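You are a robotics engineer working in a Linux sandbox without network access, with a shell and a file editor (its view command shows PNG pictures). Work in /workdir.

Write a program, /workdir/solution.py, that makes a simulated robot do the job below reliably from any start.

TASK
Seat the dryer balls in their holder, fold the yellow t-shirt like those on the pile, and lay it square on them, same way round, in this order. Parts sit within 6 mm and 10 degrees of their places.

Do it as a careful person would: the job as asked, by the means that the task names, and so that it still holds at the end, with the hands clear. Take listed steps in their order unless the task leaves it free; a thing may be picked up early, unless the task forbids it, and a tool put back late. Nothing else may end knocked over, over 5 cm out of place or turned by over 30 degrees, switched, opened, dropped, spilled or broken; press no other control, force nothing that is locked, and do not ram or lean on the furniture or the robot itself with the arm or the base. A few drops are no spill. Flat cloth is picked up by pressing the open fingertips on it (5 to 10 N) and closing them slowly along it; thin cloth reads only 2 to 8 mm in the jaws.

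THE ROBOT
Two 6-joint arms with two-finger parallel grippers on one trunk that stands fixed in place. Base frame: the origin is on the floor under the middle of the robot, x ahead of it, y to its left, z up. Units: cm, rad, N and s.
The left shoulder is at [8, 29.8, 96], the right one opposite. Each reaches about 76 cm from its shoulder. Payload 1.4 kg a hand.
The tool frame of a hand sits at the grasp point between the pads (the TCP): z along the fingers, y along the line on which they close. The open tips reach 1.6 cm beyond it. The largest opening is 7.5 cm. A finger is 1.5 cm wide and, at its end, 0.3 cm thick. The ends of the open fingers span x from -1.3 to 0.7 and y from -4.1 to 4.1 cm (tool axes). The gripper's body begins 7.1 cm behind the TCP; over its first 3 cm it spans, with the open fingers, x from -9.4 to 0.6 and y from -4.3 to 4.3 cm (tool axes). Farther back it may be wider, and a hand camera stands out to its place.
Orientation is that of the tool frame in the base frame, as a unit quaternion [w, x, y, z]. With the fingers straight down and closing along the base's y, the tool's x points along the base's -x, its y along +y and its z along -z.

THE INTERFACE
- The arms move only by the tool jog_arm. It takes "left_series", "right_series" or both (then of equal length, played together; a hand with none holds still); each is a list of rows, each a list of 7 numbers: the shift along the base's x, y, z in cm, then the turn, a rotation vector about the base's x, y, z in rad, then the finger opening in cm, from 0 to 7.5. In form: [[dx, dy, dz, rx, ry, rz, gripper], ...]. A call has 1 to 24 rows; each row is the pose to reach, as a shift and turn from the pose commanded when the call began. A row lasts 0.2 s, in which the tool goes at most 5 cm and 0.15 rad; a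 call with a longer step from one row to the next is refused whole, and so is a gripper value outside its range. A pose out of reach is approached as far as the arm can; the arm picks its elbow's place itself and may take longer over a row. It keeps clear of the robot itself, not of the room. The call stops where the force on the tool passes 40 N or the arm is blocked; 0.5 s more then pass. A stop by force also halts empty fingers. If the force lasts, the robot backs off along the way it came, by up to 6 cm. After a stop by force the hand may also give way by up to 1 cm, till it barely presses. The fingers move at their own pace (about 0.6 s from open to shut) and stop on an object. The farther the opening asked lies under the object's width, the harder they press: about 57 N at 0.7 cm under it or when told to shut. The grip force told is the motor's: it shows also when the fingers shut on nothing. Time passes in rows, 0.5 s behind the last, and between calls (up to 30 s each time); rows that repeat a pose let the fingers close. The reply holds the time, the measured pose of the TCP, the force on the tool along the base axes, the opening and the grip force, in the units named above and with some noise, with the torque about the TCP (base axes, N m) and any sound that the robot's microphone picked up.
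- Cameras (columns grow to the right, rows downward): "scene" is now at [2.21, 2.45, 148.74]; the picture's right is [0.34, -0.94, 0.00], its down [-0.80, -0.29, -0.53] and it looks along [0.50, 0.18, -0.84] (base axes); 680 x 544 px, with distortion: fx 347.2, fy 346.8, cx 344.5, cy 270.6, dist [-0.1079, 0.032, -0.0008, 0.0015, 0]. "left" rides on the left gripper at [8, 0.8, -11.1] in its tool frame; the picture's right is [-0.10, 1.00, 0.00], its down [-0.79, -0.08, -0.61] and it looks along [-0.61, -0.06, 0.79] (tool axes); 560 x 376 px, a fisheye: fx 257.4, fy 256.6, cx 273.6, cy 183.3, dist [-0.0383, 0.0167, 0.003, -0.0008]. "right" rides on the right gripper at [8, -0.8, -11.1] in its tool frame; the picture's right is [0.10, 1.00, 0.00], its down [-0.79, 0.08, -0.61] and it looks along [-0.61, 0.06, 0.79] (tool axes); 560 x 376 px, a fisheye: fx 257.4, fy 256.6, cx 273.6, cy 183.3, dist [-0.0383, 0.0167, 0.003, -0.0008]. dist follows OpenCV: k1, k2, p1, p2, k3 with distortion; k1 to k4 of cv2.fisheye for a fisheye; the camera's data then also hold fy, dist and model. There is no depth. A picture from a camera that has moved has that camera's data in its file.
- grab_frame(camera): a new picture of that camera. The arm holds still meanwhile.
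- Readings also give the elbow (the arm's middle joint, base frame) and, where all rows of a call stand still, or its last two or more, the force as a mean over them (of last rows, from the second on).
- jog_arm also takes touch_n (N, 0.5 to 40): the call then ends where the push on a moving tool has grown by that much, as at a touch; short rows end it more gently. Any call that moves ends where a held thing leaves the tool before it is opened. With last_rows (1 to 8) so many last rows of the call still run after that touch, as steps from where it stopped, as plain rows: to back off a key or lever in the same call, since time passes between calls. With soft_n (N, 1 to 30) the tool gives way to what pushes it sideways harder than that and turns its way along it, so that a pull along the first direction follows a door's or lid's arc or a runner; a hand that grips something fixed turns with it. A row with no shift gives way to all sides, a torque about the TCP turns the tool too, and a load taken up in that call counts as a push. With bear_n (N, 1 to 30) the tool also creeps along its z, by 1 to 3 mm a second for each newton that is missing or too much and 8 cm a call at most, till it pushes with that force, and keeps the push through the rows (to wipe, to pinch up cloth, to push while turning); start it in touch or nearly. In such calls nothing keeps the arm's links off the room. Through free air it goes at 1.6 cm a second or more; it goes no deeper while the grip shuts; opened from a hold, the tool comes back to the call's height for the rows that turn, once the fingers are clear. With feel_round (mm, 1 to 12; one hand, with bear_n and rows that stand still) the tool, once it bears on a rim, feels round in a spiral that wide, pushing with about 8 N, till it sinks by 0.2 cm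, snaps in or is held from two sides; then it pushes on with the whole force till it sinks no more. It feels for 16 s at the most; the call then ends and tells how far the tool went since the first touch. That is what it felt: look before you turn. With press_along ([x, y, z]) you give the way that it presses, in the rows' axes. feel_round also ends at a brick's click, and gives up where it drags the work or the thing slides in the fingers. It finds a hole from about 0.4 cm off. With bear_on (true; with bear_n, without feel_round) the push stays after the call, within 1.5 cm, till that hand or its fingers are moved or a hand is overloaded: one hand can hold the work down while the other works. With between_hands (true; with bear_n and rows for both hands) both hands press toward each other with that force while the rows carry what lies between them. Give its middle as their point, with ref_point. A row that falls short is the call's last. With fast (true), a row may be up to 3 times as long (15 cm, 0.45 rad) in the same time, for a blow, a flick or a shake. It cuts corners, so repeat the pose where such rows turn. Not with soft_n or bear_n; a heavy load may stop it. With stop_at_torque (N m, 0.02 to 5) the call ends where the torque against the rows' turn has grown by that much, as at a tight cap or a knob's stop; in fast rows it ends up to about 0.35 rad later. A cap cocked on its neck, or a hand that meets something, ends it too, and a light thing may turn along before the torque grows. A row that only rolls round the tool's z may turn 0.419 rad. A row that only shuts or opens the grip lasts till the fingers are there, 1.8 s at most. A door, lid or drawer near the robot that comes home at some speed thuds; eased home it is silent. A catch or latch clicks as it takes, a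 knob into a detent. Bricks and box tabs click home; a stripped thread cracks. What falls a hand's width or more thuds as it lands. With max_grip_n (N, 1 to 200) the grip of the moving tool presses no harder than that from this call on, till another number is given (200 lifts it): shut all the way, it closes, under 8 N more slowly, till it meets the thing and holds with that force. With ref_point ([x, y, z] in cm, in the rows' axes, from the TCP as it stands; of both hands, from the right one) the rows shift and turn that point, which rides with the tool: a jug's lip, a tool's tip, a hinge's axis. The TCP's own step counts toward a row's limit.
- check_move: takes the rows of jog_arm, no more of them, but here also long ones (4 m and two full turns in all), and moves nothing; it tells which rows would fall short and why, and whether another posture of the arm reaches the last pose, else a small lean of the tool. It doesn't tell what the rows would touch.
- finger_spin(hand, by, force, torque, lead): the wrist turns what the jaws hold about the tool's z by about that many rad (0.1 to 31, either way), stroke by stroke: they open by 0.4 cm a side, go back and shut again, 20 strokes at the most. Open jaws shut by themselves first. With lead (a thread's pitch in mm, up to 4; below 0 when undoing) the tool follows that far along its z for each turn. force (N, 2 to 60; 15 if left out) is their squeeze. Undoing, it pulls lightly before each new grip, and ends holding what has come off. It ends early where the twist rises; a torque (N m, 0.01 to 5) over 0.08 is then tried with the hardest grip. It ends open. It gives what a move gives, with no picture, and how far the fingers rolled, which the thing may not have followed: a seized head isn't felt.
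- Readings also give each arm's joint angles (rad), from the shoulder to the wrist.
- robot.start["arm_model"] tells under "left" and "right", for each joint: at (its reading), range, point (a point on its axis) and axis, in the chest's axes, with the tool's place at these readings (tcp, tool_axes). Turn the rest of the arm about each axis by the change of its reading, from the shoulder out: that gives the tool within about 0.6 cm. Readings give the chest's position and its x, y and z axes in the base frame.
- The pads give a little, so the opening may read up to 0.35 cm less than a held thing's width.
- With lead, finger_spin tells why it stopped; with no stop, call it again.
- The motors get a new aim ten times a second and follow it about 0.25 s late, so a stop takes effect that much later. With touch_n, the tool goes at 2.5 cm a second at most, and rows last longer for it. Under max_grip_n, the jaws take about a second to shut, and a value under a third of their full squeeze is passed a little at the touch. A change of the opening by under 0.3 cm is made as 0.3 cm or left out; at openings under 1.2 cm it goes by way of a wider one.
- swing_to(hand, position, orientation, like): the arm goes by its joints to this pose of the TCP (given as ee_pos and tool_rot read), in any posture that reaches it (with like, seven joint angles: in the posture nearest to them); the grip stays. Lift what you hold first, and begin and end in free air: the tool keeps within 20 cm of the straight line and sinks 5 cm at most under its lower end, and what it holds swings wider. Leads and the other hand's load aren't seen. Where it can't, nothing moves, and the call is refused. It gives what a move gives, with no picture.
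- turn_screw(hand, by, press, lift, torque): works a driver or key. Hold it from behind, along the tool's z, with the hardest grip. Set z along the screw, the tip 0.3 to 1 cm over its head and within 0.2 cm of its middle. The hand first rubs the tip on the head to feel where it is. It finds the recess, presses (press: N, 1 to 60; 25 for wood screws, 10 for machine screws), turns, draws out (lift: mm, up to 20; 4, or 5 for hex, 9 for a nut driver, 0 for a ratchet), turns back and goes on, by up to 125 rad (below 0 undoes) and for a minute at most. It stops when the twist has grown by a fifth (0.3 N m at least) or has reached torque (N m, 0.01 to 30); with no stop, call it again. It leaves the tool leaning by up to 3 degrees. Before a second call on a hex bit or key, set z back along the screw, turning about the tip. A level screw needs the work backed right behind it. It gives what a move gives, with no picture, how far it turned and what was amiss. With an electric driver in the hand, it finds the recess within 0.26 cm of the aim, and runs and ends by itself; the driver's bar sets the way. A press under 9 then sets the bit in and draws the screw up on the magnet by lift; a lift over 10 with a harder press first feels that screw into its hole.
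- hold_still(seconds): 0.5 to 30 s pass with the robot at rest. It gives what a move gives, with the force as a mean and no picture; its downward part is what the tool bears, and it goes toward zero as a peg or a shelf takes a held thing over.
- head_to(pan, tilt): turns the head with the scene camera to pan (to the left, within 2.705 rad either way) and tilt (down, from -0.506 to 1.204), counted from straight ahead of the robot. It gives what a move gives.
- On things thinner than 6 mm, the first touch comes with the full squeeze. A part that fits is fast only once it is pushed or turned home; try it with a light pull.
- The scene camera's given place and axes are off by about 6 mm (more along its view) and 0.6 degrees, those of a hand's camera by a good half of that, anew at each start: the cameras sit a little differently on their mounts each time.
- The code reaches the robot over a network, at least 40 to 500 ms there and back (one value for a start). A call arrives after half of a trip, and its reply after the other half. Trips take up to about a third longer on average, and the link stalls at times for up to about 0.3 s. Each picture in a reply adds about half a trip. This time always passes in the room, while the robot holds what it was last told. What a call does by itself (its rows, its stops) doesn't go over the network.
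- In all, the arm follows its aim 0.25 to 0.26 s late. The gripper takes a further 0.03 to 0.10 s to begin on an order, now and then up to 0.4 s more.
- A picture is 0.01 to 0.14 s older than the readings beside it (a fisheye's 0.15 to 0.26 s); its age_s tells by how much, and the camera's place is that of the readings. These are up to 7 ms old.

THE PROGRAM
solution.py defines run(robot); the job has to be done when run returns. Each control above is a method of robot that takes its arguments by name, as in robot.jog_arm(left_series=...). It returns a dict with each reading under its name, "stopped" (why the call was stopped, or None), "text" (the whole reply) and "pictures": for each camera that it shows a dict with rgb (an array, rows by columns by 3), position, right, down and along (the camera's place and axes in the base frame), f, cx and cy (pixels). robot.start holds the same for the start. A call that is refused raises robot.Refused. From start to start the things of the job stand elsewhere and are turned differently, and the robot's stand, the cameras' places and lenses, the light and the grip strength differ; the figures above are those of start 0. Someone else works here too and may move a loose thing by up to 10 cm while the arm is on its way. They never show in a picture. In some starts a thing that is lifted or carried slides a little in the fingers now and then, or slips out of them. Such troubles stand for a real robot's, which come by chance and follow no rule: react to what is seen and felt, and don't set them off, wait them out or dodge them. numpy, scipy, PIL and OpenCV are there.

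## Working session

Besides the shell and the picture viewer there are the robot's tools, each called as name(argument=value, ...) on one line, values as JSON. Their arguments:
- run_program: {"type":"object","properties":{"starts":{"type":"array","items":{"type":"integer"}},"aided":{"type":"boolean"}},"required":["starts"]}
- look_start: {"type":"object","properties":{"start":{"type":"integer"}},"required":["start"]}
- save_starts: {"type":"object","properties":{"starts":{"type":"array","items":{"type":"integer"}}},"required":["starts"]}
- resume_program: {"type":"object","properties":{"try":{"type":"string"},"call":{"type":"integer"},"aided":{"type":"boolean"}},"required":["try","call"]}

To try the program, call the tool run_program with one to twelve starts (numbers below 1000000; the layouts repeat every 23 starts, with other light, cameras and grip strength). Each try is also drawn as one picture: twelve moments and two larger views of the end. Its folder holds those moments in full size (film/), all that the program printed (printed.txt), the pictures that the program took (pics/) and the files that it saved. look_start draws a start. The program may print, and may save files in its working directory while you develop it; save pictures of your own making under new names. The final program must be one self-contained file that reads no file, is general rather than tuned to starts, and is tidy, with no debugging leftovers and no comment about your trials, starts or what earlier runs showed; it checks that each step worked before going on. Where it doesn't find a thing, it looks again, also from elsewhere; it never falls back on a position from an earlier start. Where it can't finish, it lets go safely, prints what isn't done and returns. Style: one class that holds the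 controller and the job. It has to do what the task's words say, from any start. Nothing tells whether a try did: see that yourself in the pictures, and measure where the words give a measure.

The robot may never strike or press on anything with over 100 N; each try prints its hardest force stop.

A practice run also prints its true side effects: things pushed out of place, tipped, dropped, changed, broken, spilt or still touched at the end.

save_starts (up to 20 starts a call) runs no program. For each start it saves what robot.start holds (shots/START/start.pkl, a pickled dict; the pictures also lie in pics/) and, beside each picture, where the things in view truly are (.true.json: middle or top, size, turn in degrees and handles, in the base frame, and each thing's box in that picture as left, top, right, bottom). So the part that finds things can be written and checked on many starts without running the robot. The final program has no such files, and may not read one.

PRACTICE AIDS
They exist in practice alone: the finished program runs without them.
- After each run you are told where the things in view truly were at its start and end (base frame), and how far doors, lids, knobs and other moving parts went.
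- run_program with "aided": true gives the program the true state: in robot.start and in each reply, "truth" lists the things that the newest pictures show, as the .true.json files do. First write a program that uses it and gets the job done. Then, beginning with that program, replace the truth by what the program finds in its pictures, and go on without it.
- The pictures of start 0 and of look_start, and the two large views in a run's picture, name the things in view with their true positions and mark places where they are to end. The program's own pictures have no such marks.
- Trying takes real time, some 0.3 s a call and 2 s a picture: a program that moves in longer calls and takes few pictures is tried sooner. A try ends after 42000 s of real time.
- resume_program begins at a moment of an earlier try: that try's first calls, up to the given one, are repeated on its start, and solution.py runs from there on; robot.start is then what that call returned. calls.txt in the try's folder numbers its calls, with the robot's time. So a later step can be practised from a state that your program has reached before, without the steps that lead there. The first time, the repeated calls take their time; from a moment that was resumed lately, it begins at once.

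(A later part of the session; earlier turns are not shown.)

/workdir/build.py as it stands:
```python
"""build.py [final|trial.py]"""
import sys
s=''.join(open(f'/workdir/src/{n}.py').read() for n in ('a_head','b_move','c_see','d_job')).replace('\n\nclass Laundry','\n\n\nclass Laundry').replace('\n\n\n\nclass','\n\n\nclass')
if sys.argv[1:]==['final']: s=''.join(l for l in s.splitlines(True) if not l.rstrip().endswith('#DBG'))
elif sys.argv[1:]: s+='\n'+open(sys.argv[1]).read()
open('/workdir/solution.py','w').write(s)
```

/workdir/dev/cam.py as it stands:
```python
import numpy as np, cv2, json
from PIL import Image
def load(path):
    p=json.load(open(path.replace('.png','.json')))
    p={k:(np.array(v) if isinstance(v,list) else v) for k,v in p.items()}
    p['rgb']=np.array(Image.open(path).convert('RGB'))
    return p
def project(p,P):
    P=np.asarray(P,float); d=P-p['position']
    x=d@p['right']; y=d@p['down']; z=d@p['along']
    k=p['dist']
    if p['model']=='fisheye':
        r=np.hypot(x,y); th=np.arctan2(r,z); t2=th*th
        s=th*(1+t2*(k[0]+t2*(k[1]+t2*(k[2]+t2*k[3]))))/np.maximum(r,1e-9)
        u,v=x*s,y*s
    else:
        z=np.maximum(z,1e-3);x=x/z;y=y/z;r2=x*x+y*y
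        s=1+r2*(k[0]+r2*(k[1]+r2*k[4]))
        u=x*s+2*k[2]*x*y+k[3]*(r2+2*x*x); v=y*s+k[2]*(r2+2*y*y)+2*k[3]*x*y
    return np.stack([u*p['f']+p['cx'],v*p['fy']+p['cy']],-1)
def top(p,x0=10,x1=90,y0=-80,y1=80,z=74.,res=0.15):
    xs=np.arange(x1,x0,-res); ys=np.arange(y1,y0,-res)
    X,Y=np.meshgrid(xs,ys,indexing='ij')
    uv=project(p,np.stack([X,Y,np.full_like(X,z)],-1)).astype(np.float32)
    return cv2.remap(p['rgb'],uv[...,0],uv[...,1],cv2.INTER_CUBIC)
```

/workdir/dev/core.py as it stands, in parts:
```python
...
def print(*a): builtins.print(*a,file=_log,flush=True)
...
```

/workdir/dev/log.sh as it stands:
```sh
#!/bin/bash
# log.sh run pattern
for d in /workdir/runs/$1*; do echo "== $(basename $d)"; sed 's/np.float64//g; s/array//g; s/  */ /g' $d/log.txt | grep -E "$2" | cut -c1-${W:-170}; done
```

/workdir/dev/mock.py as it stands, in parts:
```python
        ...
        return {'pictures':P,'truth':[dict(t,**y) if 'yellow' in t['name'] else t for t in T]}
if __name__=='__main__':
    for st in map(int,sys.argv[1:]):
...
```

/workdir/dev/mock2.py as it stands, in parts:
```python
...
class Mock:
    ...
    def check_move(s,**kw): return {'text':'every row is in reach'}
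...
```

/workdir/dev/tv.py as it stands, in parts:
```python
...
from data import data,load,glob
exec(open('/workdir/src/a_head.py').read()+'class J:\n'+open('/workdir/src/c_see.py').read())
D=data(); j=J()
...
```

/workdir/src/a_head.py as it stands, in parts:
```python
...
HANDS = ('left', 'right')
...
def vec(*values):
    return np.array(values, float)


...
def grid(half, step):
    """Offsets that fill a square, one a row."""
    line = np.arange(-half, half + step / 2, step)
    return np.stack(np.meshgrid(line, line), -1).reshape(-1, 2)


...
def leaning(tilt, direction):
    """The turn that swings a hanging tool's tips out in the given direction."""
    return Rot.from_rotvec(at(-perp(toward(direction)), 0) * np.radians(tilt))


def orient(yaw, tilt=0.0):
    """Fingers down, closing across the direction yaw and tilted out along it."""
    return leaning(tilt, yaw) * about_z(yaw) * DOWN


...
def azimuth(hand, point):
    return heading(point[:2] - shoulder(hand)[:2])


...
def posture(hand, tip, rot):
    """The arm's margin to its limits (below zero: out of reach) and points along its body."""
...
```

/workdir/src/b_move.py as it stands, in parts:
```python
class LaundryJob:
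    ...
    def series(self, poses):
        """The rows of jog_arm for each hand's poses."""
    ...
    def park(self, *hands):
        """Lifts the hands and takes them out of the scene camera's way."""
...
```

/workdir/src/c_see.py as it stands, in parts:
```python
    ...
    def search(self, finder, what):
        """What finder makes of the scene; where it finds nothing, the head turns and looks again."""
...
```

```bash
cd /workdir; cat dev/big.py; ls runs/030_start255/pics | grep scene | tr '\n' ' ' | tail -c 900; echo; W=200 dev/log.sh 030_start255 '.' | tail -75; Z=74.6 S=400 python3 dev/big.py 52 -11 50 4 030_start255:212,234,251,257,268,271 020_start85:122 015_start85:106
```

```text
"""big.py xc yc D cols run:idx ... : rectified scene pictures"""
import sys,os
sys.path.insert(0,'/workdir/dev')
from cam import *
xc,yc,D=map(float,sys.argv[1:4]); cols=int(sys.argv[4]); S=int(os.environ.get('S',360)); Z=float(os.environ.get('Z',74.5)); ims=[]
for a in sys.argv[5:]:
    r,ns=a.split(':')
    for n in ns.split(','):
        im=top(load(f'/workdir/runs/{r}/pics/{int(n):03d}_scene.png'),x0=xc-D/2,x1=xc+D/2,y0=yc-D/2,y1=yc+D/2,res=D/S,z=Z)[:S,:S].copy()
        for g in range(-100,101,10):
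            k=int((xc+D/2-g)*S/D); cv2.line(im,(0,k),(5,k),(255,0,0)); cv2.putText(im,str(g),(6,k+3),0,0.3,(255,0,0))
            k=int((yc+D/2-g)*S/D); cv2.line(im,(k,S-5),(k,S),(255,0,0)); cv2.putText(im,str(g),(k-6,S-7),0,0.3,(255,0,0))
        cv2.putText(im,r.replace('start','')+' '+n,(35,12),0,0.4,(255,0,0),1); ims.append(im)
while len(ims)%cols: ims.append(ims[0]*0)
Image.fromarray(np.vstack([np.hstack(ims[i:i+cols]) for i in range(0,len(ims),cols)])).save('/tmp/a.png')
 165_scene.json 165_scene.png 166_scene.json 166_scene.png 188_scene.json 188_scene.png 200_scene.json 200_scene.png 212_scene.json 212_scene.png 219_scene.json 219_scene.png 221_scene.json 221_scene.png 223_scene.json 223_scene.png 225_scene.json 225_scene.png 227_scene.json 227_scene.png 229_scene.json 229_scene.png 234_scene.json 234_scene.png 241_scene.json 241_scene.png 243_scene.json 243_scene.png 245_scene.json 245_scene.png 247_scene.json 247_scene.png 251_scene.json 251_scene.png 257_scene.json 257_scene.png 266_scene.json 266_scene.png 270_scene.json 270_scene.png 271_scene.json 271_scene.png 279_scene.json 279_scene.png 281_scene.json 281_scene.png 283_scene.json 283_scene.png 285_scene.json 285_scene.png 287_scene.json 287_scene.png 289_scene.json 289_scene.png 291_scene.json 291_scene.png 293_scene.json 293_scene.png 295_scene.json 295_scene.png 299_scene.json 299_scene.png 
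 drawn True 295.2 [(([ 40.7, -15.7, 76.5]), 0.26, [-1.3, 4.2, 1.3])]
 line left 21 [11.3 11.4 11.3 10.8 10.7 10.3 10.1 10. 9.8 9.3 9.2 0. ] 8.65
 drawn True 296.5 [(([ 39.3, -15.9, 76.2]), 0.26, [0.8, -1.8, 0.4])]
 line left 23 [11.3 11.2 10.7 10.6 10.1 10. 9.9 9.5 9.2 9.1 9. 8.9] 8.42
 drawn True 297.8 [(([ 37.8, -16. , 76.1]), 0.26, [0.3, 0.3, 1.0])]
 line left 23 [9.3 9.4 9.3 9.2 9.1 8.8 8.8 8.7 8.6 8.7 8.4 8.3] 8.24
 drawn True 298.9 [(([ 37.4, -16. , 76.1]), 0.26, [0.4, -1.0, 0.6])]
 line left 23 [9.3 9.4 9.3 9.2 9.1 8.8 9. 8.7 8.6 8.7 8.4 8.3] 8.24
 drawn True 300.0 [(([ 37.3, -16. , 76.1]), 0.26, [0.2, -0.4, -0.2])]
 line left 23 [9.3 9.4 9.3 9.3 9.1 8.8 9. 8.7 8.6 8.7 8.6 8.3] 8.26
 drawn True 301.1 [(([ 37.3, -16. , 76.1]), 0.26, [0.4, -0.8, 0.0])]
 drawn True 301.9 [(([ 37.4, -16.1, 76. ]), 0.26, [0.3, -0.8, 0.9])]
 moved [ 5. -1.7]
LOOK 307.9 3580 area 920 []
 edges [(2, 9.5, 14.2), (6, 9.1, 14.1), (10, 9.0, 14.1), (18, 8.8, 14.1), (26, 8.4, 21.0), (31, 8.5, 19.0)] slid [ 1.5 -0.2] 0.55
SLEEVE right 27.54 20.32
 stance [(3, 0, 42)] gap 99 cost 0.0
 shift right [-0.3 -1.2] + [0.1 0.5] n 153 cost 0.24
 touch right [ 41.9 -34.7 74.2] target [ 41.7 -34.6 73.4] goal [ 41.8 -34.1] [-0.5, -0.3, 5.1]
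 closed right 316.2 [ 41.7 -33.9 74.1] [-0.5, -0.1, 5.7] 0.29
 drawn True 319.3 [(([ 41.3, -15. , 76.7]), 0.26, [0.3, -0.7, 1.2])]
 line right 17 [13.5 13.4 12.5 12. 11.9 12. 11.7 11.2 11.1 0. 0. 0. ] 9.79
 drawn True 320.6 [(([ 39.7, -14.2, 76.3]), 0.26, [-0.2, -0.6, 0.6])]
 line right 22 [10.5 10.6 10.5 10.4 10.3 10.2 9.9 9.8 9.7 9.7 9.6 9.5] 9.39
 drawn True 321.9 [(([ 38.5, -13.1, 76.4]), 0.26, [-0.2, -0.4, -1.8])]
 line right 23 [8.9 9. 8.9 8.8 8.9 9. 8.9 8.8 8.7 8.7 8.8 8.7] 8.64
 drawn True 322.9 [(([ 38.2, -12.7, 76.4]), 0.26, [1.1, 0.2, -0.7])]
 line right 23 [8. 7.8 7.9 8. 7.9 8. 8.1 8.1 8.1 8.1 8.2 8.5] 8.32
 drawn True 324.0 [(([ 38.2, -12.7, 76.1]), 0.26, [-0.7, 0.3, 1.0])]
 moved [ 3.1 -2.6]
LOOK 329.7 3926 area 673 []
 edges [(2, 9.4, 8.5), (6, 9.1, 8.7), (10, 8.9, 8.8), (18, 8.8, 8.8), (26, 8.0, 9.2), (31, 8.0, 9.4)] slid [0.2 0.1] -0.68
 packet [ 49.6 -12.7] 185.0 L 40.73 W 18.14 fill 0.91
PUSH right [ 49.3 -13.7 74. ] 4.2 9.0
LOOK 343.1 4039 area 662 []
 packet [ 52.1 -12.2] 7.0 L 39.63 W 18.92 fill 0.88
 packet [ 52.1 -12.2] 187.0 L 39.63 W 18.92 fill 0.88
HALF 39.63 pull 11.68 {'left': ([36.9, -6.1]), 'right': ([36.6, 6.6])}
 stance [(-80, 28, 42), (80, 28, 29)] gap 17.01 cost 4.2
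 shift left [-0.2 -0.7] + [0.9 0.2] n 121 cost 0.18
 touch left [34.6 -9.5 75.1] target [34.2 -8.9 74.2] goal [35.2 -9.3] [-0.7, 1.4, 3.2]
 shift right no edge
 touch right [ 36.4 -21.6 74.1] target [ 35.9 -21.7 73.4] goal [ 36. -21.1] [-4.2, -1.6, 8.9]
 closed left 354.6 [34.9 -9.3 74.9] [-0.5, 1.4, 6.5] 0.29
 closed right 354.6 [ 36.5 -20.8 74. ] [-1.0, -2.0, 6.4] 0.26
 drawn True 356.3 [(([ 25.6, -10.4, 81.8]), 0.26, [1.3, -1.3, -1.2]), (([ 26.9, -22.1, 81.9]), 0.26, [2.2, -0.4, -0.2])]
 hem 1.52 [-8. 10.6]
 drawn True 360.2 [(([57.8, -7.7, 76.7]), 0.26, [-1.8, 1.3, 0.8]), (([ 58.6, -19.4, 76.8]), 0.26, [1.5, -0.3, 0.7])]
LOOK 367.1 4451 area 356 []
 packet [ 53.2 -13.5] 6.0 L 21.08 W 19.67 fill 0.86
SURVEY 367.1 4453 edge 31.4 holder [49.5 24. ] 54.46 0.74 pile [ 62.4 -55.3] -7.5 0.9
 packet [ 52.9 -13.6] 5.0 L 20.81 W 19.65 fill 0.86
 tow bend 1.98 ok False len 67.3 max x 77.71 r 76.92
DRAG [ 45. -23.] [ 52.6 -62.8] turn -12.5
 stance [(-40, 0, 27)] gap 99 cost 0.0
 shift right [-0.3 -0.9] + [0.2 0.7] n 201 cost 0.29
 touch right [ 45.1 -23.8 74.4] target [ 44.7 -23.9 73.4] goal [ 44.9 -23.2] [-2.4, -0.6, 6.4]
 closed right 376.2 [ 45.7 -22.7 74.4] [-0.3, 0.0, 6.9] 0.31
 drawn True 383.0 [(([ 77.4, -56.1, 90.9]), 0.26, [-1.5, 0.7, 0.4])]
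 drawn True 384.5 [(([ 73.3, -60.8, 90.7]), 0.26, [0.0, 1.3, -1.0])]
 drawn True 386.4 [(([ 66.7, -60.2, 90.8]), 0.26, [-0.6, 0.4, -0.3])]
 drawn True 388.2 [(([ 61.8, -56.7, 91.2]), 0.26, [3.6, -1.5, 1.3])]
 drawn True 390.3 [(([ 56.1, -59.9, 84.1]), 0.26, [-1.5, 1.6, -0.2])]
 drawn True 391.7 [(([ 54. , -61.8, 80.9]), 0.26, [-3.7, 2.8, 0.6])]
 watch [ 2.6 -1.4] -13.2 0.46 short 0.86 aside -1.91
 drawn True 393.1 [(([ 54.4, -63.8, 81. ]), 0.26, [-2.1, 2.3, -0.2])]
 watch [ 2.9 -2.8] -10.8 0.44 short 0.03 aside -0.68
 drawn True 394.2 [(([ 54.9, -64.4, 81. ]), 0.26, [0.1, -0.3, -0.1])]
 watch [ 3.3 -2.2] -4.8 0.44 short 0.79 aside 0.74
 drawn True 395.5 [(([ 53.6, -64.1, 80.1]), 0.26, [4.0, -3.0, 0.5])]
 watch [ 1.2 -2.2] -4.8 0.5 short -0.69 aside -0.02
 drawn True 396.8 [(([ 53.5, -64.5, 79.7]), 0.26, [3.0, -1.0, 0.2])]
LOOK 401.5 5027 area 360 []
 packet [ 62.6 -56. ] -12.5 L 20.05 W 23.77 fill 0.76
RESULT [ 0.3 -0.7] -5.0 20.05 23.77Traceback (most recent call last):
  File "/workdir/dev/big.py", line 9, in <module>
    im=top(load(f'/workdir/runs/{r}/pics/{int(n):03d}_scene.png'),x0=xc-D/2,x1=xc+D/2,y0=yc-D/2,y1=yc+D/2,res=D/S,z=Z)[:S,:S].copy()
           ~~~~^^^^^^^^^^^^^^^^^^^^^^^^^^^^^^^^^^^^^^^^^^^^^^^^^^
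  File "/workdir/dev/cam.py", line 4, in load
    p=json.load(open(path.replace('.png','.json')))
                ~~~~^^^^^^^^^^^^^^^^^^^^^^^^^^^^^^
FileNotFoundError: [Errno 2] No such file or directory: '/workdir/runs/030_start255/pics/268_scene.json'
```

View /tmp/a.png

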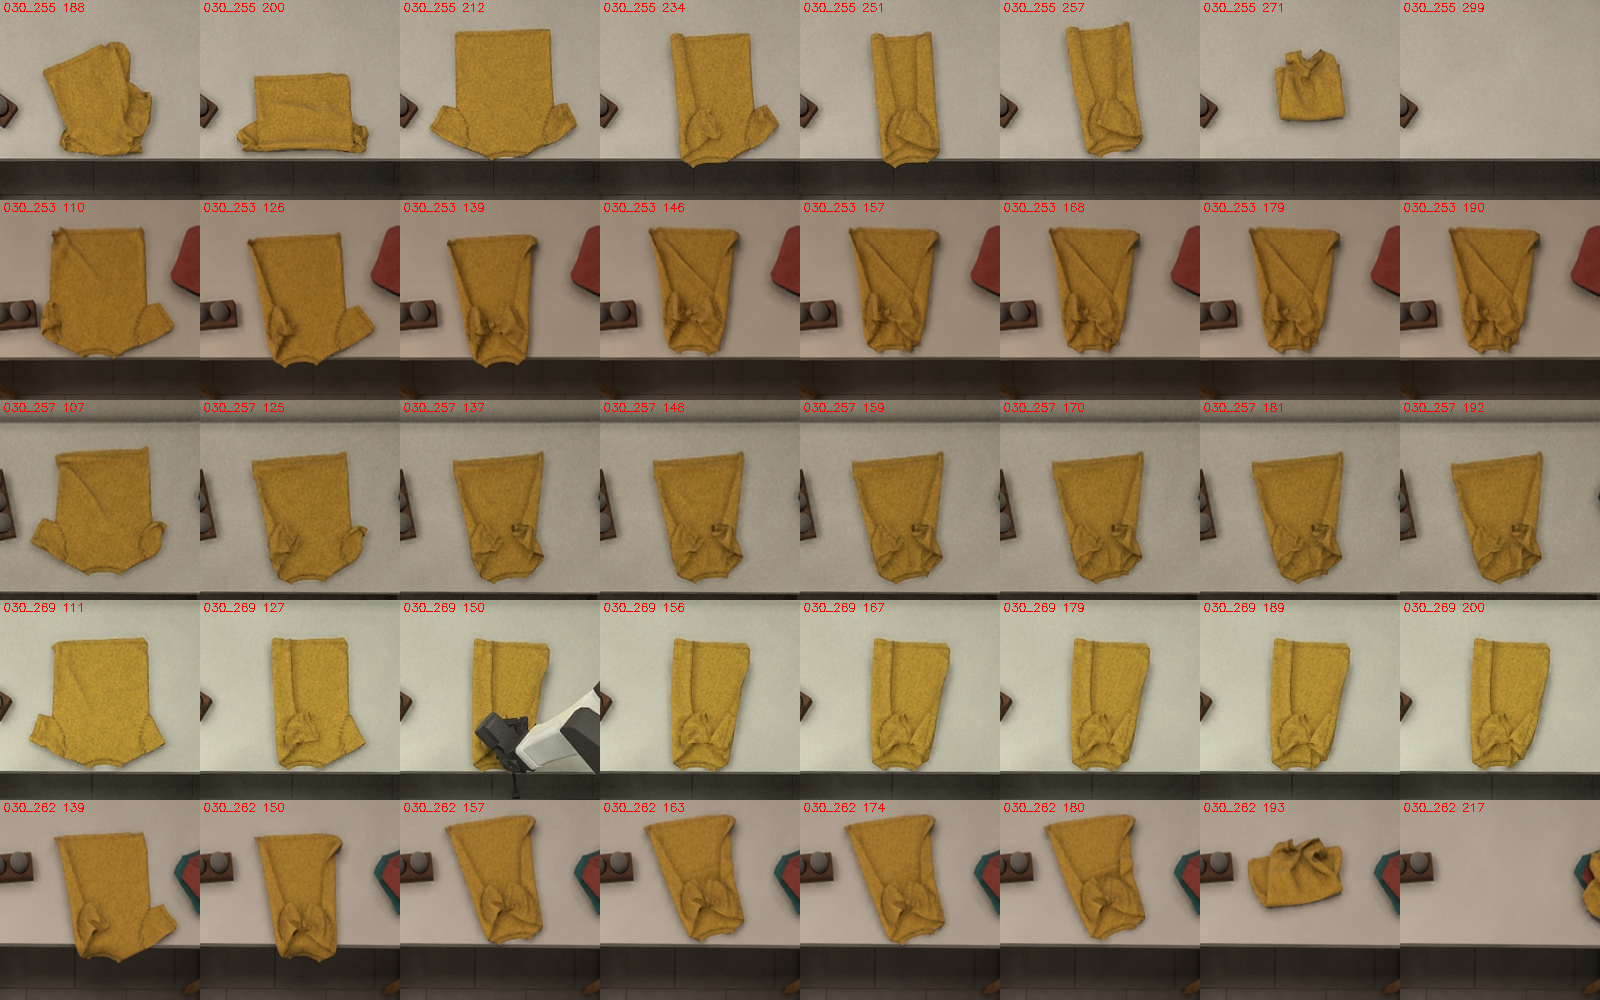

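```bash
cd /workdir; Z=74.6 S=400 python3 dev/big.py 52 -11 50 4 030_start255:212,234,251,257,266,271 020_start85:122 015_start85:106
```

```text
(no output)
```

View /tmp/a.png

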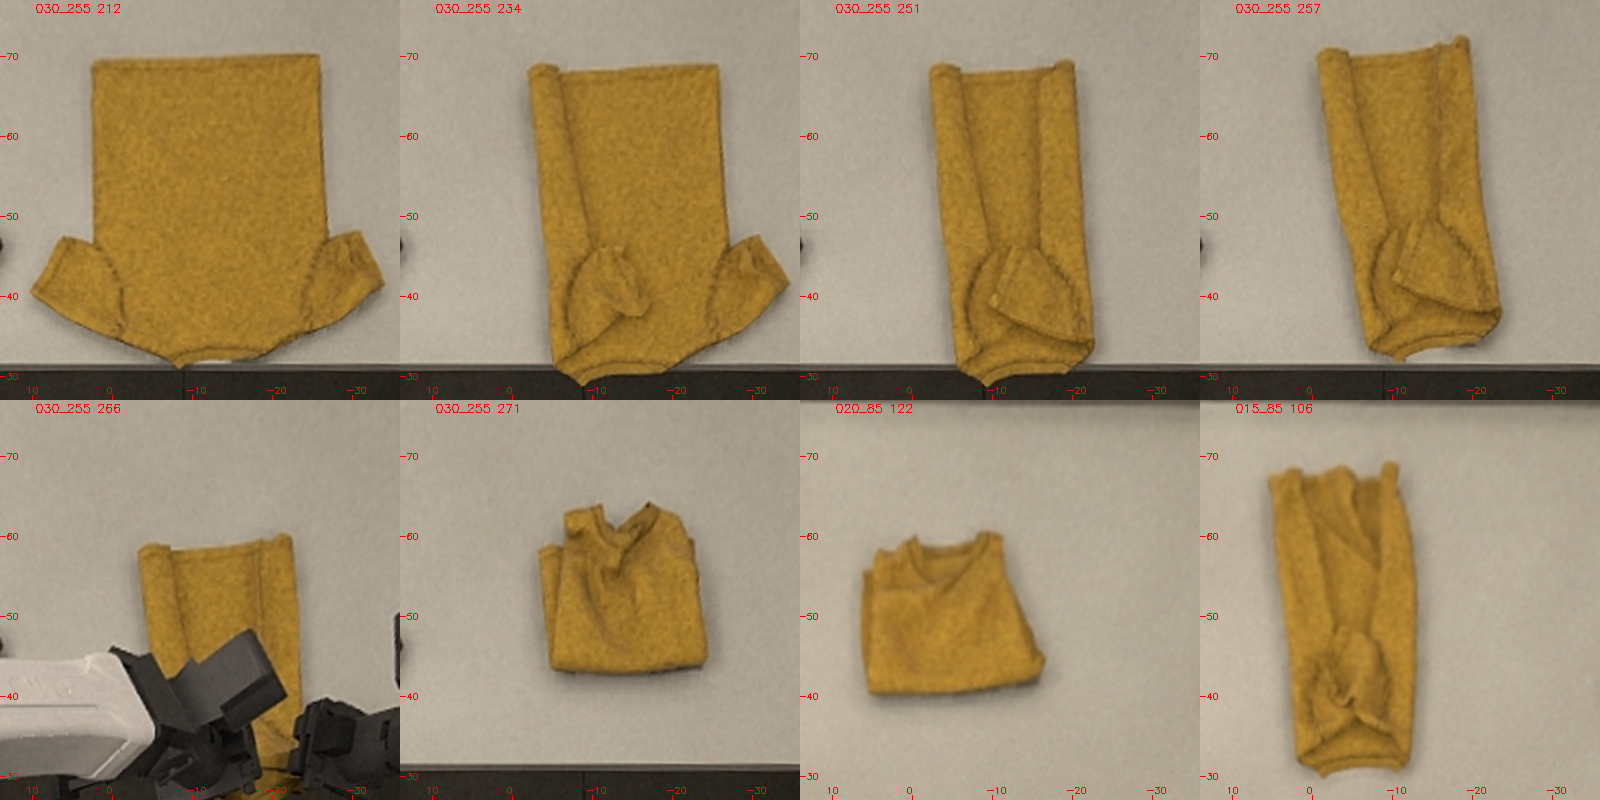

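```bash
cd /workdir; cat > dev/t3.py <<'E'
def trial(job, steps):
    import json
    job.park(*HANDS)
    rng=np.random.default_rng(int(os.getcwd().split('start')[-1])); out=open('probe.jsonl','w'); n=0
    while n<130:
        y,z=rng.uniform(-30,55),rng.choice([75,76,82,rng.uniform(75,115)])
        yaw=azimuth('left',vec(28,y))+rng.uniform(-115,115)
        rot=leaning(rng.choice([0,rng.uniform(0,50)]),azimuth('left',vec(28,y))+rng.uniform(-90,90))*orient(yaw)
        xs=[x for x in np.arange(46,5,-2.0)]
        ok=[posture('left',vec(x,y,z),rot)[0]>0.02 for x in xs]
        if not any(ok): continue
        i=ok.index(True); j=(ok[i:]+[False]).index(False)+i
        if j-i<5 or xs[j-1]>30: continue
        xs=xs[i:j]
        poses=[(vec(40,30,95),orient(0,15),4),(vec(xs[0],y,z),rot,4)]+[(vec(x,y,z),rot,4) for x in xs[1:]]
        t=job.robot.check_move(**job.series({'left':poses}))['text']
        out.write(json.dumps(dict(y=y,z=z,q=rot.as_quat().tolist(),xs=xs,t=t))+'\n'); out.flush(); n+=1
    return []
E
python3 build.py dev/t3.py
```

```text
(no output)
```

run_program(starts=[0,1,2,3,4,5,6,7,8,9,10,11])

```text
start 0: the program ran to its end; ended at 36 s after 132 calls; force stops 0; side effects: none; picture: runs/031_start0/film.png
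truly, at the start (base frame, cm): ball holder middle [43.7, 38.6, 75.0], turned -175.0 degrees; dryer ball middle [56.1, 23.4, 76.3], turned 77.0 degrees; dryer ball middle [56.7, 31.7, 76.3], turned 122.0 degrees; dryer ball middle [39.9, -7.6, 76.3], turned 85.0 degrees; yellow t-shirt middle [54.4, -0.3, 76.4], its own corners (two of the hem, then the upper outer ends) [[53.0, 2.1, 74.2], [49.4, 7.1, 74.3], [51.6, 7.7, 74.4], [59.3, -5.5, 74.1]], the middle of its top edge [56.6, 11.5, 74.2], 26% lying open; folded red t-shirt middle [59.0, -22.0, 77.0], turned -113.0 degrees; folded teal t-shirt middle [58.9, -22.9, 75.0], turned -116.0 degrees
truly, at the end (base frame, cm): ball holder middle [43.7, 38.6, 75.0], turned -175.0 degrees; dryer ball middle [56.1, 23.4, 76.3], turned 77.0 degrees; dryer ball middle [56.7, 31.7, 76.3], turned 122.0 degrees; dryer ball middle [39.9, -7.6, 76.3], turned 85.0 degrees; yellow t-shirt middle [54.4, -0.3, 76.4], its own corners (two of the hem, then the upper outer ends) [[53.0, 2.1, 74.2], [49.4, 7.1, 74.3], [51.6, 7.7, 74.4], [59.3, -5.5, 74.1]], the middle of its top edge [56.6, 11.5, 74.2], 26% lying open
Done.

start 1: the program ran to its end; ended at 20 s after 132 calls; force stops 0; side effects: none; picture: runs/031_start1/film.png
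truly, at the start (base frame, cm): ball holder middle [52.7, 18.2, 75.0], turned -144.0 degrees; dryer ball middle [51.1, -11.4, 76.3], turned -2.0 degrees; dryer ball middle [35.4, -5.5, 76.3], turned -89.0 degrees; dryer ball middle [41.3, -13.4, 76.3], turned -111.0 degrees; yellow t-shirt middle [52.0, -30.7, 76.4], its own corners (two of the hem, then the upper outer ends) [[49.7, -29.1, 74.2], [44.4, -26.0, 74.3], [46.2, -24.6, 74.4], [58.6, -33.5, 74.1]], the middle of its top edge [49.2, -19.0, 74.2], 26% lying open
truly, at the end (base frame, cm): ball holder middle [52.7, 18.2, 75.0], turned -144.0 degrees; dryer ball middle [51.1, -11.4, 76.3], turned -2.0 degrees; dryer ball middle [35.4, -5.5, 76.3], turned -89.0 degrees; dryer ball middle [41.3, -13.4, 76.3], turned -111.0 degrees; yellow t-shirt middle [52.0, -30.7, 76.4], its own corners (two of the hem, then the upper outer ends) [[49.7, -29.1, 74.2], [44.4, -26.0, 74.3], [46.2, -24.6, 74.4], [58.6, -33.5, 74.1]], the middle of its top edge [49.2, -19.0, 74.2], 26% lying open
Done.

start 2: the program ran to its end; ended at 15 s after 132 calls; force stops 0; side effects: none; picture: runs/031_start2/film.png
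truly, at the start (base frame, cm): ball holder middle [49.6, 23.3, 75.0], turned -36.0 degrees; dryer ball middle [50.0, -5.3, 76.3], turned 62.0 degrees; dryer ball middle [37.8, 4.1, 76.3], turned 170.0 degrees; dryer ball middle [41.6, -15.1, 76.3], turned 166.0 degrees; yellow t-shirt middle [57.6, -24.0, 76.4], its own corners (two of the hem, then the upper outer ends) [[56.2, -21.6, 74.2], [52.6, -16.6, 74.3], [54.8, -16.0, 74.4], [62.5, -29.3, 74.1]], the middle of its top edge [60.0, -12.3, 74.2], 26% lying open
truly, at the end (base frame, cm): ball holder middle [49.6, 23.3, 75.0], turned -36.0 degrees; dryer ball middle [50.0, -5.3, 76.3], turned 62.0 degrees; dryer ball middle [37.8, 4.1, 76.3], turned 170.0 degrees; dryer ball middle [41.6, -15.1, 76.3], turned 166.0 degrees; yellow t-shirt middle [57.6, -24.0, 76.4], its own corners (two of the hem, then the upper outer ends) [[56.2, -21.6, 74.2], [52.6, -16.6, 74.3], [54.8, -16.0, 74.4], [62.5, -29.3, 74.1]], the middle of its top edge [60.0, -12.3, 74.2], 26% lying open
Done.

start 3: the program ran to its end; ended at 14 s after 132 calls; force stops 0; side effects: none; picture: runs/031_start3/film.png
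truly, at the start (base frame, cm): ball holder middle [53.6, 25.4, 75.0], turned -124.0 degrees; dryer ball middle [59.9, 0.9, 76.3], turned -140.0 degrees; dryer ball middle [50.2, 3.8, 76.3], turned 8.0 degrees; dryer ball middle [45.0, -27.5, 76.3], turned 131.0 degrees; yellow t-shirt middle [52.9, -17.7, 76.4], its own corners (two of the hem, then the upper outer ends) [[51.9, -15.1, 74.2], [49.2, -9.5, 74.3], [51.4, -9.3, 74.4], [56.9, -23.6, 74.1]], the middle of its top edge [57.1, -6.4, 74.2], 26% lying open
truly, at the end (base frame, cm): ball holder middle [53.6, 25.4, 75.0], turned -124.0 degrees; dryer ball middle [59.9, 0.9, 76.3], turned -140.0 degrees; dryer ball middle [50.2, 3.8, 76.3], turned 8.0 degrees; dryer ball middle [45.0, -27.5, 76.3], turned 131.0 degrees; yellow t-shirt middle [52.9, -17.7, 76.4], its own corners (two of the hem, then the upper outer ends) [[51.9, -15.1, 74.2], [49.2, -9.5, 74.3], [51.4, -9.3, 74.4], [56.9, -23.6, 74.1]], the middle of its top edge [57.1, -6.4, 74.2], 26% lying open; folded red t-shirt middle [51.2, -54.6, 77.0], turned -96.0 degrees; folded teal t-shirt middle [51.6, -55.4, 75.0], turned -99.0 degrees
Done.

start 4: the program ran to its end; ended at 21 s after 132 calls; force stops 0; side effects: none; picture: runs/031_start4/film.png
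truly, at the start (base frame, cm): ball holder middle [47.6, 15.2, 75.0], turned 102.0 degrees; dryer ball middle [42.4, 30.0, 76.3], turned -83.0 degrees; dryer ball middle [28.1, -3.8, 76.3], turned 72.0 degrees; dryer ball middle [45.6, -28.6, 76.3], turned 142.0 degrees; yellow t-shirt middle [42.8, -9.7, 76.4], its own corners (two of the hem, then the upper outer ends) [[41.2, -7.5, 74.2], [37.0, -2.9, 74.3], [39.2, -2.0, 74.4], [48.3, -14.3, 74.1]], the middle of its top edge [43.8, 2.3, 74.2], 26% lying open
truly, at the end (base frame, cm): ball holder middle [47.6, 15.2, 75.0], turned 102.0 degrees; dryer ball middle [42.4, 30.0, 76.3], turned -83.0 degrees; dryer ball middle [28.1, -3.8, 76.3], turned 72.0 degrees; dryer ball middle [45.6, -28.6, 76.3], turned 142.0 degrees; yellow t-shirt middle [42.8, -9.7, 76.4], its own corners (two of the hem, then the upper outer ends) [[41.2, -7.5, 74.2], [37.0, -2.9, 74.3], [39.2, -2.0, 74.4], [48.3, -14.3, 74.1]], the middle of its top edge [43.8, 2.3, 74.2], 26% lying open; folded red t-shirt middle [49.4, -55.9, 77.0], turned -53.0 degrees; folded teal t-shirt middle [50.0, -56.5, 75.0], turned -56.0 degrees
Done.

start 5: the program ran to its end; ended at 56 s after 132 calls; force stops 0; side effects: none; picture: runs/031_start5/film.png
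truly, at the start (base frame, cm): ball holder middle [57.2, 24.7, 75.0], turned 96.0 degrees; dryer ball middle [46.7, 12.0, 76.3], turned -124.0 degrees; dryer ball middle [53.5, 2.8, 76.3], turned -140.0 degrees; dryer ball middle [36.4, -16.6, 76.3], turned 177.0 degrees; yellow t-shirt middle [56.3, -19.5, 76.4], its own corners (two of the hem, then the upper outer ends) [[54.3, -17.6, 74.2], [49.4, -13.8, 74.3], [51.4, -12.6, 74.4], [62.5, -23.2, 74.1]], the middle of its top edge [55.2, -7.6, 74.2], 26% lying open
truly, at the end (base frame, cm): ball holder middle [57.2, 24.7, 75.0], turned 96.0 degrees; dryer ball middle [46.7, 12.0, 76.3], turned -124.0 degrees; dryer ball middle [53.5, 2.8, 76.3], turned -140.0 degrees; dryer ball middle [36.4, -16.6, 76.3], turned 177.0 degrees; yellow t-shirt middle [56.3, -19.5, 76.4], its own corners (two of the hem, then the upper outer ends) [[54.3, -17.6, 74.2], [49.4, -13.8, 74.3], [51.4, -12.6, 74.4], [62.5, -23.2, 74.1]], the middle of its top edge [55.2, -7.6, 74.2], 26% lying open
Done.

start 6: the program ran to its end; ended at 39 s after 132 calls; force stops 0; side effects: none; picture: runs/031_start6/film.png
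truly, at the start (base frame, cm): ball holder middle [43.5, 30.4, 75.0], turned -22.0 degrees; dryer ball middle [53.6, 14.6, 76.3], turned -42.0 degrees; dryer ball middle [37.3, 13.4, 76.3], turned -91.0 degrees; dryer ball middle [43.4, -32.1, 76.3], turned -60.0 degrees; yellow t-shirt middle [49.7, -7.2, 76.4], its own corners (two of the hem, then the upper outer ends) [[47.6, -5.4, 74.2], [42.7, -1.7, 74.3], [44.6, -0.4, 74.4], [56.0, -10.8, 74.1]], the middle of its top edge [48.4, 4.7, 74.2], 26% lying open
truly, at the end (base frame, cm): ball holder middle [43.5, 30.4, 75.0], turned -22.0 degrees; dryer ball middle [53.6, 14.6, 76.3], turned -42.0 degrees; dryer ball middle [37.3, 13.4, 76.3], turned -91.0 degrees; dryer ball middle [43.4, -32.1, 76.3], turned -60.0 degrees; yellow t-shirt middle [49.7, -7.2, 76.4], its own corners (two of the hem, then the upper outer ends) [[47.6, -5.4, 74.2], [42.7, -1.7, 74.3], [44.6, -0.4, 74.4], [56.0, -10.8, 74.1]], the middle of its top edge [48.4, 4.7, 74.2], 26% lying open; folded red t-shirt middle [54.7, -49.9, 77.0], turned -80.0 degrees
Done.

start 7: the program ran to its end; ended at 19 s after 132 calls; force stops 0; side effects: none; picture: runs/031_start7/film.png
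truly, at the start (base frame, cm): ball holder middle [38.6, 32.9, 75.0], turned -94.0 degrees; dryer ball middle [36.4, 8.0, 76.3], turned 66.0 degrees; dryer ball middle [26.4, -9.2, 76.3], turned 34.0 degrees; dryer ball middle [39.4, -36.5, 76.3], turned 66.0 degrees; yellow t-shirt middle [44.9, -20.0, 76.4], its own corners (two of the hem, then the upper outer ends) [[43.3, -17.8, 74.2], [39.2, -13.1, 74.3], [41.4, -12.4, 74.4], [50.3, -24.8, 74.1]], the middle of its top edge [46.1, -8.1, 74.2], 27% lying open
truly, at the end (base frame, cm): ball holder middle [38.6, 32.9, 75.0], turned -94.0 degrees; dryer ball middle [36.4, 8.0, 76.3], turned 66.0 degrees; dryer ball middle [26.4, -9.2, 76.3], turned 34.0 degrees; dryer ball middle [39.4, -36.5, 76.3], turned 66.0 degrees; yellow t-shirt middle [44.9, -20.0, 76.4], its own corners (two of the hem, then the upper outer ends) [[43.3, -17.8, 74.2], [39.2, -13.1, 74.3], [41.4, -12.4, 74.4], [50.3, -24.8, 74.1]], the middle of its top edge [46.1, -8.1, 74.2], 27% lying open; folded red t-shirt middle [44.1, -52.0, 77.0], turned -86.0 degrees; folded teal t-shirt middle [44.8, -52.6, 75.0], turned -89.0 degrees
Done.

start 8: the program ran to its end; ended at 51 s after 132 calls; force stops 0; side effects: none; picture: runs/031_start8/film.png
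truly, at the start (base frame, cm): ball holder middle [37.1, 14.8, 75.0], turned 179.0 degrees; dryer ball middle [55.8, 8.0, 76.3], turned -152.0 degrees; dryer ball middle [33.5, -13.9, 76.3], turned -160.0 degrees; dryer ball middle [34.8, -27.2, 76.3], turned 71.0 degrees; yellow t-shirt middle [51.3, -34.2, 76.4], its own corners (two of the hem, then the upper outer ends) [[49.9, -31.8, 74.2], [46.3, -26.8, 74.3], [48.5, -26.2, 74.4], [56.2, -39.4, 74.1]], the middle of its top edge [53.5, -22.4, 74.2], 26% lying open
truly, at the end (base frame, cm): ball holder middle [37.1, 14.8, 75.0], turned 179.0 degrees; dryer ball middle [55.8, 8.0, 76.3], turned -152.0 degrees; dryer ball middle [33.5, -13.9, 76.3], turned -160.0 degrees; dryer ball middle [34.8, -27.2, 76.3], turned 71.0 degrees; yellow t-shirt middle [51.3, -34.2, 76.4], its own corners (two of the hem, then the upper outer ends) [[49.9, -31.8, 74.2], [46.3, -26.8, 74.3], [48.5, -26.2, 74.4], [56.2, -39.4, 74.1]], the middle of its top edge [53.5, -22.4, 74.2], 26% lying open; folded red t-shirt middle [41.7, -67.1, 77.0], turned -95.0 degrees; folded teal t-shirt middle [42.1, -67.8, 75.0], turned -97.0 degrees
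Done.

start 9: the program ran to its end; ended at 55 s after 132 calls; force stops 0; side effects: none; picture: runs/031_start9/film.png
truly, at the start (base frame, cm): ball holder middle [58.5, 21.0, 75.0], turned 5.0 degrees; dryer ball middle [47.0, 15.9, 76.3], turned 118.0 degrees; dryer ball middle [48.9, 35.6, 76.3], turned 88.0 degrees; dryer ball middle [45.0, 1.5, 76.3], turned 32.0 degrees; yellow t-shirt middle [60.2, -11.7, 76.4], its own corners (two of the hem, then the upper outer ends) [[59.0, -9.2, 74.2], [55.9, -3.9, 74.3], [58.1, -3.5, 74.4], [64.6, -17.4, 74.1]], the middle of its top edge [63.5, -0.2, 74.2], 26% lying open
truly, at the end (base frame, cm): ball holder middle [58.5, 21.0, 75.0], turned 5.0 degrees; dryer ball middle [47.0, 15.9, 76.3], turned 118.0 degrees; dryer ball middle [48.9, 35.6, 76.3], turned 88.0 degrees; dryer ball middle [45.0, 1.5, 76.3], turned 32.0 degrees; yellow t-shirt middle [60.2, -11.7, 76.4], its own corners (two of the hem, then the upper outer ends) [[59.0, -9.2, 74.2], [55.9, -3.9, 74.3], [58.1, -3.5, 74.4], [64.6, -17.4, 74.1]], the middle of its top edge [63.5, -0.2, 74.2], 26% lying open; folded red t-shirt middle [56.1, -41.1, 77.0], turned -60.0 degrees
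Done.

start 10: the program ran to its end; ended at 21 s after 132 calls; force stops 0; side effects: none; picture: runs/031_start10/film.png
truly, at the start (base frame, cm): ball holder middle [34.2, 61.7, 75.0], turned 10.0 degrees; dryer ball middle [46.9, 40.7, 76.3], turned 149.0 degrees; dryer ball middle [35.7, 27.8, 76.3], turned 156.0 degrees; dryer ball middle [33.1, 0.3, 76.3], turned 122.0 degrees; yellow t-shirt middle [44.5, 13.8, 76.4], its own corners (two of the hem, then the upper outer ends) [[42.3, 15.5, 74.2], [37.3, 19.1, 74.3], [39.2, 20.4, 74.4], [50.8, 10.4, 74.1]], the middle of its top edge [42.8, 25.6, 74.2], 26% lying open; folded red t-shirt middle [41.8, -24.9, 77.0], turned -106.0 degrees; folded teal t-shirt middle [41.9, -25.7, 75.0], turned -109.0 degrees
truly, at the end (base frame, cm): ball holder middle [34.2, 61.7, 75.0], turned 10.0 degrees; dryer ball middle [46.9, 40.7, 76.3], turned 149.0 degrees; dryer ball middle [35.7, 27.8, 76.3], turned 156.0 degrees; dryer ball middle [33.1, 0.3, 76.3], turned 122.0 degrees; yellow t-shirt middle [44.5, 13.8, 76.4], its own corners (two of the hem, then the upper outer ends) [[42.3, 15.5, 74.2], [37.3, 19.1, 74.3], [39.2, 20.4, 74.4], [50.8, 10.4, 74.1]], the middle of its top edge [42.8, 25.6, 74.2], 26% lying open; folded red t-shirt middle [41.8, -24.9, 77.0], turned -106.0 degrees; folded teal t-shirt middle [41.9, -25.7, 75.0], turned -109.0 degrees
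Done.

start 11: the program ran to its end; ended at 26 s after 132 calls; force stops 0; side effects: none; picture: runs/031_start11/film.png
truly, at the start (base frame, cm): ball holder middle [46.2, 25.7, 75.0], turned 48.0 degrees; dryer ball middle [30.3, 7.5, 76.3], turned 116.0 degrees; dryer ball middle [29.5, -3.2, 76.3], turned -178.0 degrees; dryer ball middle [25.2, -26.8, 76.3], turned 162.0 degrees; yellow t-shirt middle [41.0, -22.5, 76.4], its own corners (two of the hem, then the upper outer ends) [[39.3, -20.3, 74.2], [35.1, -15.7, 74.3], [37.2, -14.9, 74.4], [46.5, -27.1, 74.1]], the middle of its top edge [41.8, -10.5, 74.2], 26% lying open; folded red t-shirt middle [38.0, -48.9, 77.0], turned -97.0 degrees; folded teal t-shirt middle [38.4, -49.6, 75.0], turned -100.0 degrees
truly, at the end (base frame, cm): ball holder middle [46.2, 25.7, 75.0], turned 48.0 degrees; dryer ball middle [30.3, 7.5, 76.3], turned 116.0 degrees; dryer ball middle [29.5, -3.2, 76.3], turned -178.0 degrees; dryer ball middle [25.2, -26.8, 76.3], turned 162.0 degrees; yellow t-shirt middle [41.0, -22.5, 76.4], its own corners (two of the hem, then the upper outer ends) [[39.3, -20.3, 74.2], [35.1, -15.7, 74.3], [37.2, -14.9, 74.4], [46.5, -27.1, 74.1]], the middle of its top edge [41.8, -10.5, 74.2], 26% lying open; folded red t-shirt middle [38.0, -48.9, 77.0], turned -97.0 degrees; folded teal t-shirt middle [38.4, -49.6, 75.0], turned -100.0 degrees
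Done.
```

```bash
cd /workdir; cat > dev/probe.py <<'E'
import json,glob,re,collections,numpy as np
g={}; exec(open('/workdir/src/a_head.py').read(),g); Rot=g['Rot']
why=collections.Counter(); B=[]; F=[]
for f in glob.glob('/workdir/runs/031*/probe.jsonl'):
    for l in open(f):
        d=json.loads(l); rot=Rot.from_quat(d['q']); m=re.search(r'\(row (\d+): ([^;]*); short by (\S+) cm',d['t'])
        xs=d['xs']
        if not m: why['ok']+=1; F+=[(np.array([x,d['y'],d['z']]),rot) for x in xs]; continue
        r=int(m[1]); why[(m[2][:30],r>2)]+=1
        if r>2:
            F+=[(np.array([x,d['y'],d['z']]),rot) for x in xs[:r-2]]
            if 'body' in m[2]: B.append((np.array([xs[r-2]+float(m[3]),d['y'],d['z']]),rot))
if __name__=='__main__':
    print(why,len(B),len(F))
    import matplotlib; matplotlib.use('Agg'); import matplotlib.pyplot as P
    fig,ax=P.subplots(2,4,figsize=(17,9))
    for k,(name,get) in enumerate([('wrist',lambda t,r:t-r.apply(g['TIP']+[4.4,0,16.63])),('j4',lambda t,r:g['posture']('left',t,r)[1][3]),('cam',lambda t,r:t+r.apply([9,0,-12.5])),('tip',lambda t,r:t)]):
        b=np.array([get(*p) for p in B if g['posture']('left',*p)[1] is not None]); f=np.array([get(*p) for p in F[::3]])
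        ax[0,k].scatter(f[:,1],f[:,0],s=2,c='0.7'); ax[0,k].scatter(b[:,1],b[:,0],s=6,c=b[:,2]); ax[0,k].set_title(name); ax[0,k].set_ylim(-10,40); ax[0,k].grid()
        ax[1,k].scatter(b[:,0],b[:,2],s=6,c=b[:,1]); ax[1,k].grid()
    P.tight_layout(); P.savefig('/tmp/a.png',dpi=90)
E
python3 dev/probe.py
```

```text
Counter({("the arm would meet the robot's", True): 1206, 'ok': 228, ('joint 6 at its end (1 is at th', False): 89, ("the arm would meet the robot's", False): 27, ('joint 4 at its end (1 is at th', False): 5, ('the arm would meet the other a', True): 4, ("the arm can't take that pose f", True): 1}) 1206 17674Traceback (most recent call last):
  File "/workdir/dev/probe.py", line 15, in <module>
    import matplotlib; matplotlib.use('Agg'); import matplotlib.pyplot as P
    ^^^^^^^^^^^^^^^^^
ModuleNotFoundError: No module named 'matplotlib'
```

View /tmp/a.png

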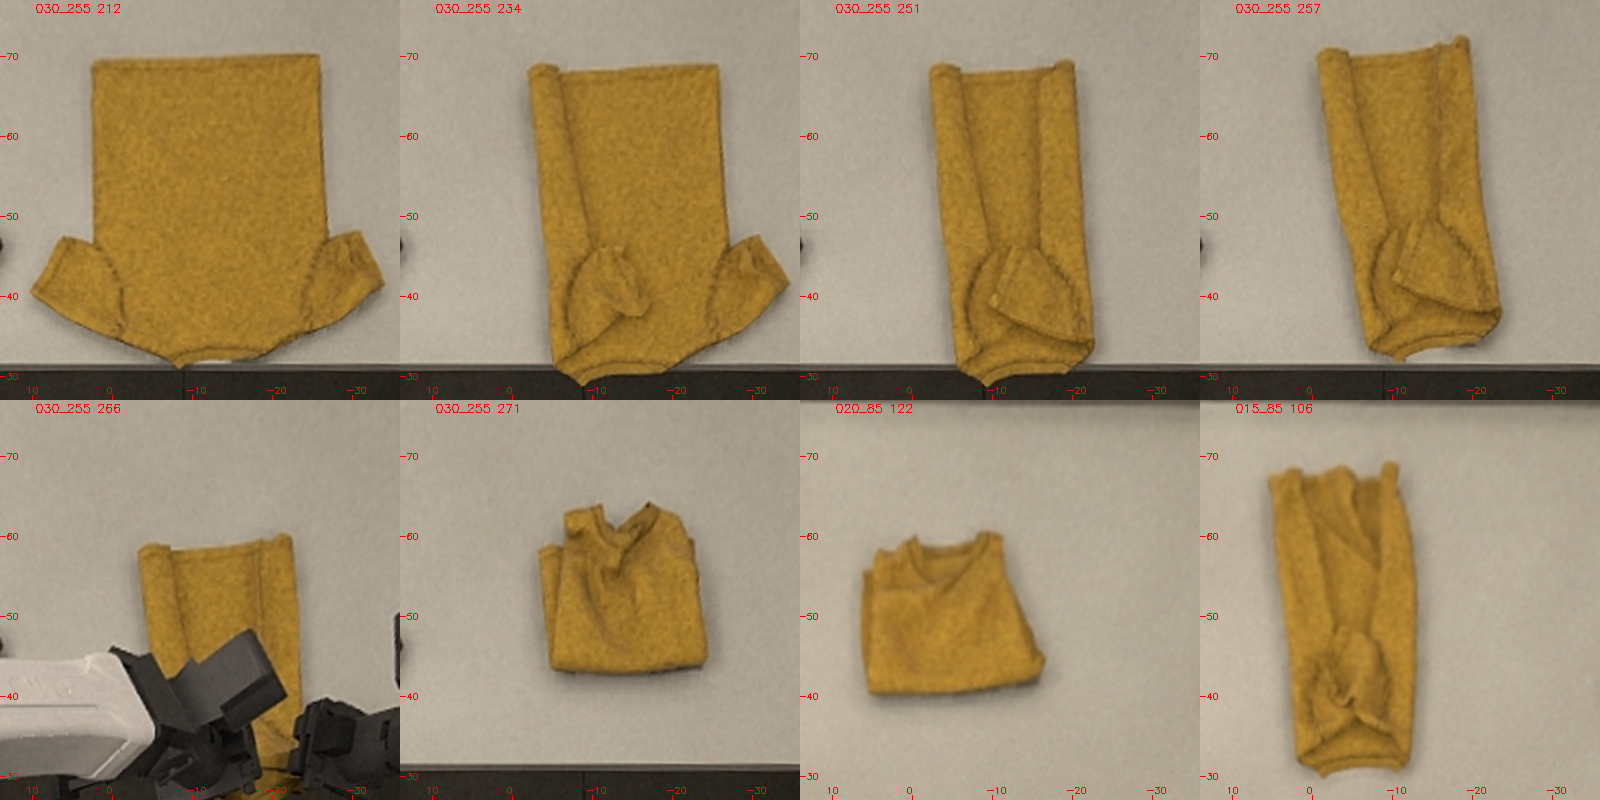

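```bash
cd /workdir; python3 - <<'E'
import sys; sys.path.insert(0,'dev')
from probe import *
import cv2
B=[p for p in B if g['posture']('left',*p)[1] is not None]
tiles=[]
for name,get in [('wrist',lambda t,r:t-r.apply(g['TIP']+[4.4,0,16.63])),('j4',lambda t,r:g['posture']('left',t,r)[1][3]),('cam',lambda t,r:t+r.apply([9,0,-12.5])),('tip',lambda t,r:t)]:
    b=np.array([get(*p) for p in B]); f=np.array([get(*p) for p in F[::2]])
    im=np.full((360,800,3),255,np.uint8); px=lambda p:(int(400-(p[1]-12)*8),int(320-p[0]*8))
    for v in range(-40,70,10): cv2.line(im,px((-5,v)),px((40,v)),(220,220,220)); cv2.line(im,px((v,-40)),px((v,70)),(220,220,220)); cv2.putText(im,str(v),px((-4,v)),0,.4,(0,0,0)); cv2.putText(im,str(v),px((v,61)),0,.4,(0,0,0))
    for p in f: cv2.circle(im,px(p),1,(190,190,190),-1)
    lo,hi=b[:,2].min(),b[:,2].max()
    for p in b: cv2.circle(im,px(p),2,cv2.applyColorMap(np.uint8([[255*(p[2]-lo)/(hi-lo)]]),cv2.COLORMAP_JET)[0,0].tolist(),-1)
    cv2.putText(im,f'{name} z {lo:.0f}-{hi:.0f}',(60,20),0,.6,(0,0,0)); tiles.append(im)
cv2.imwrite('/tmp/a.png',np.vstack([np.hstack(tiles[:2]),np.hstack(tiles[2:])]))
E
```

```text
(no output)
```

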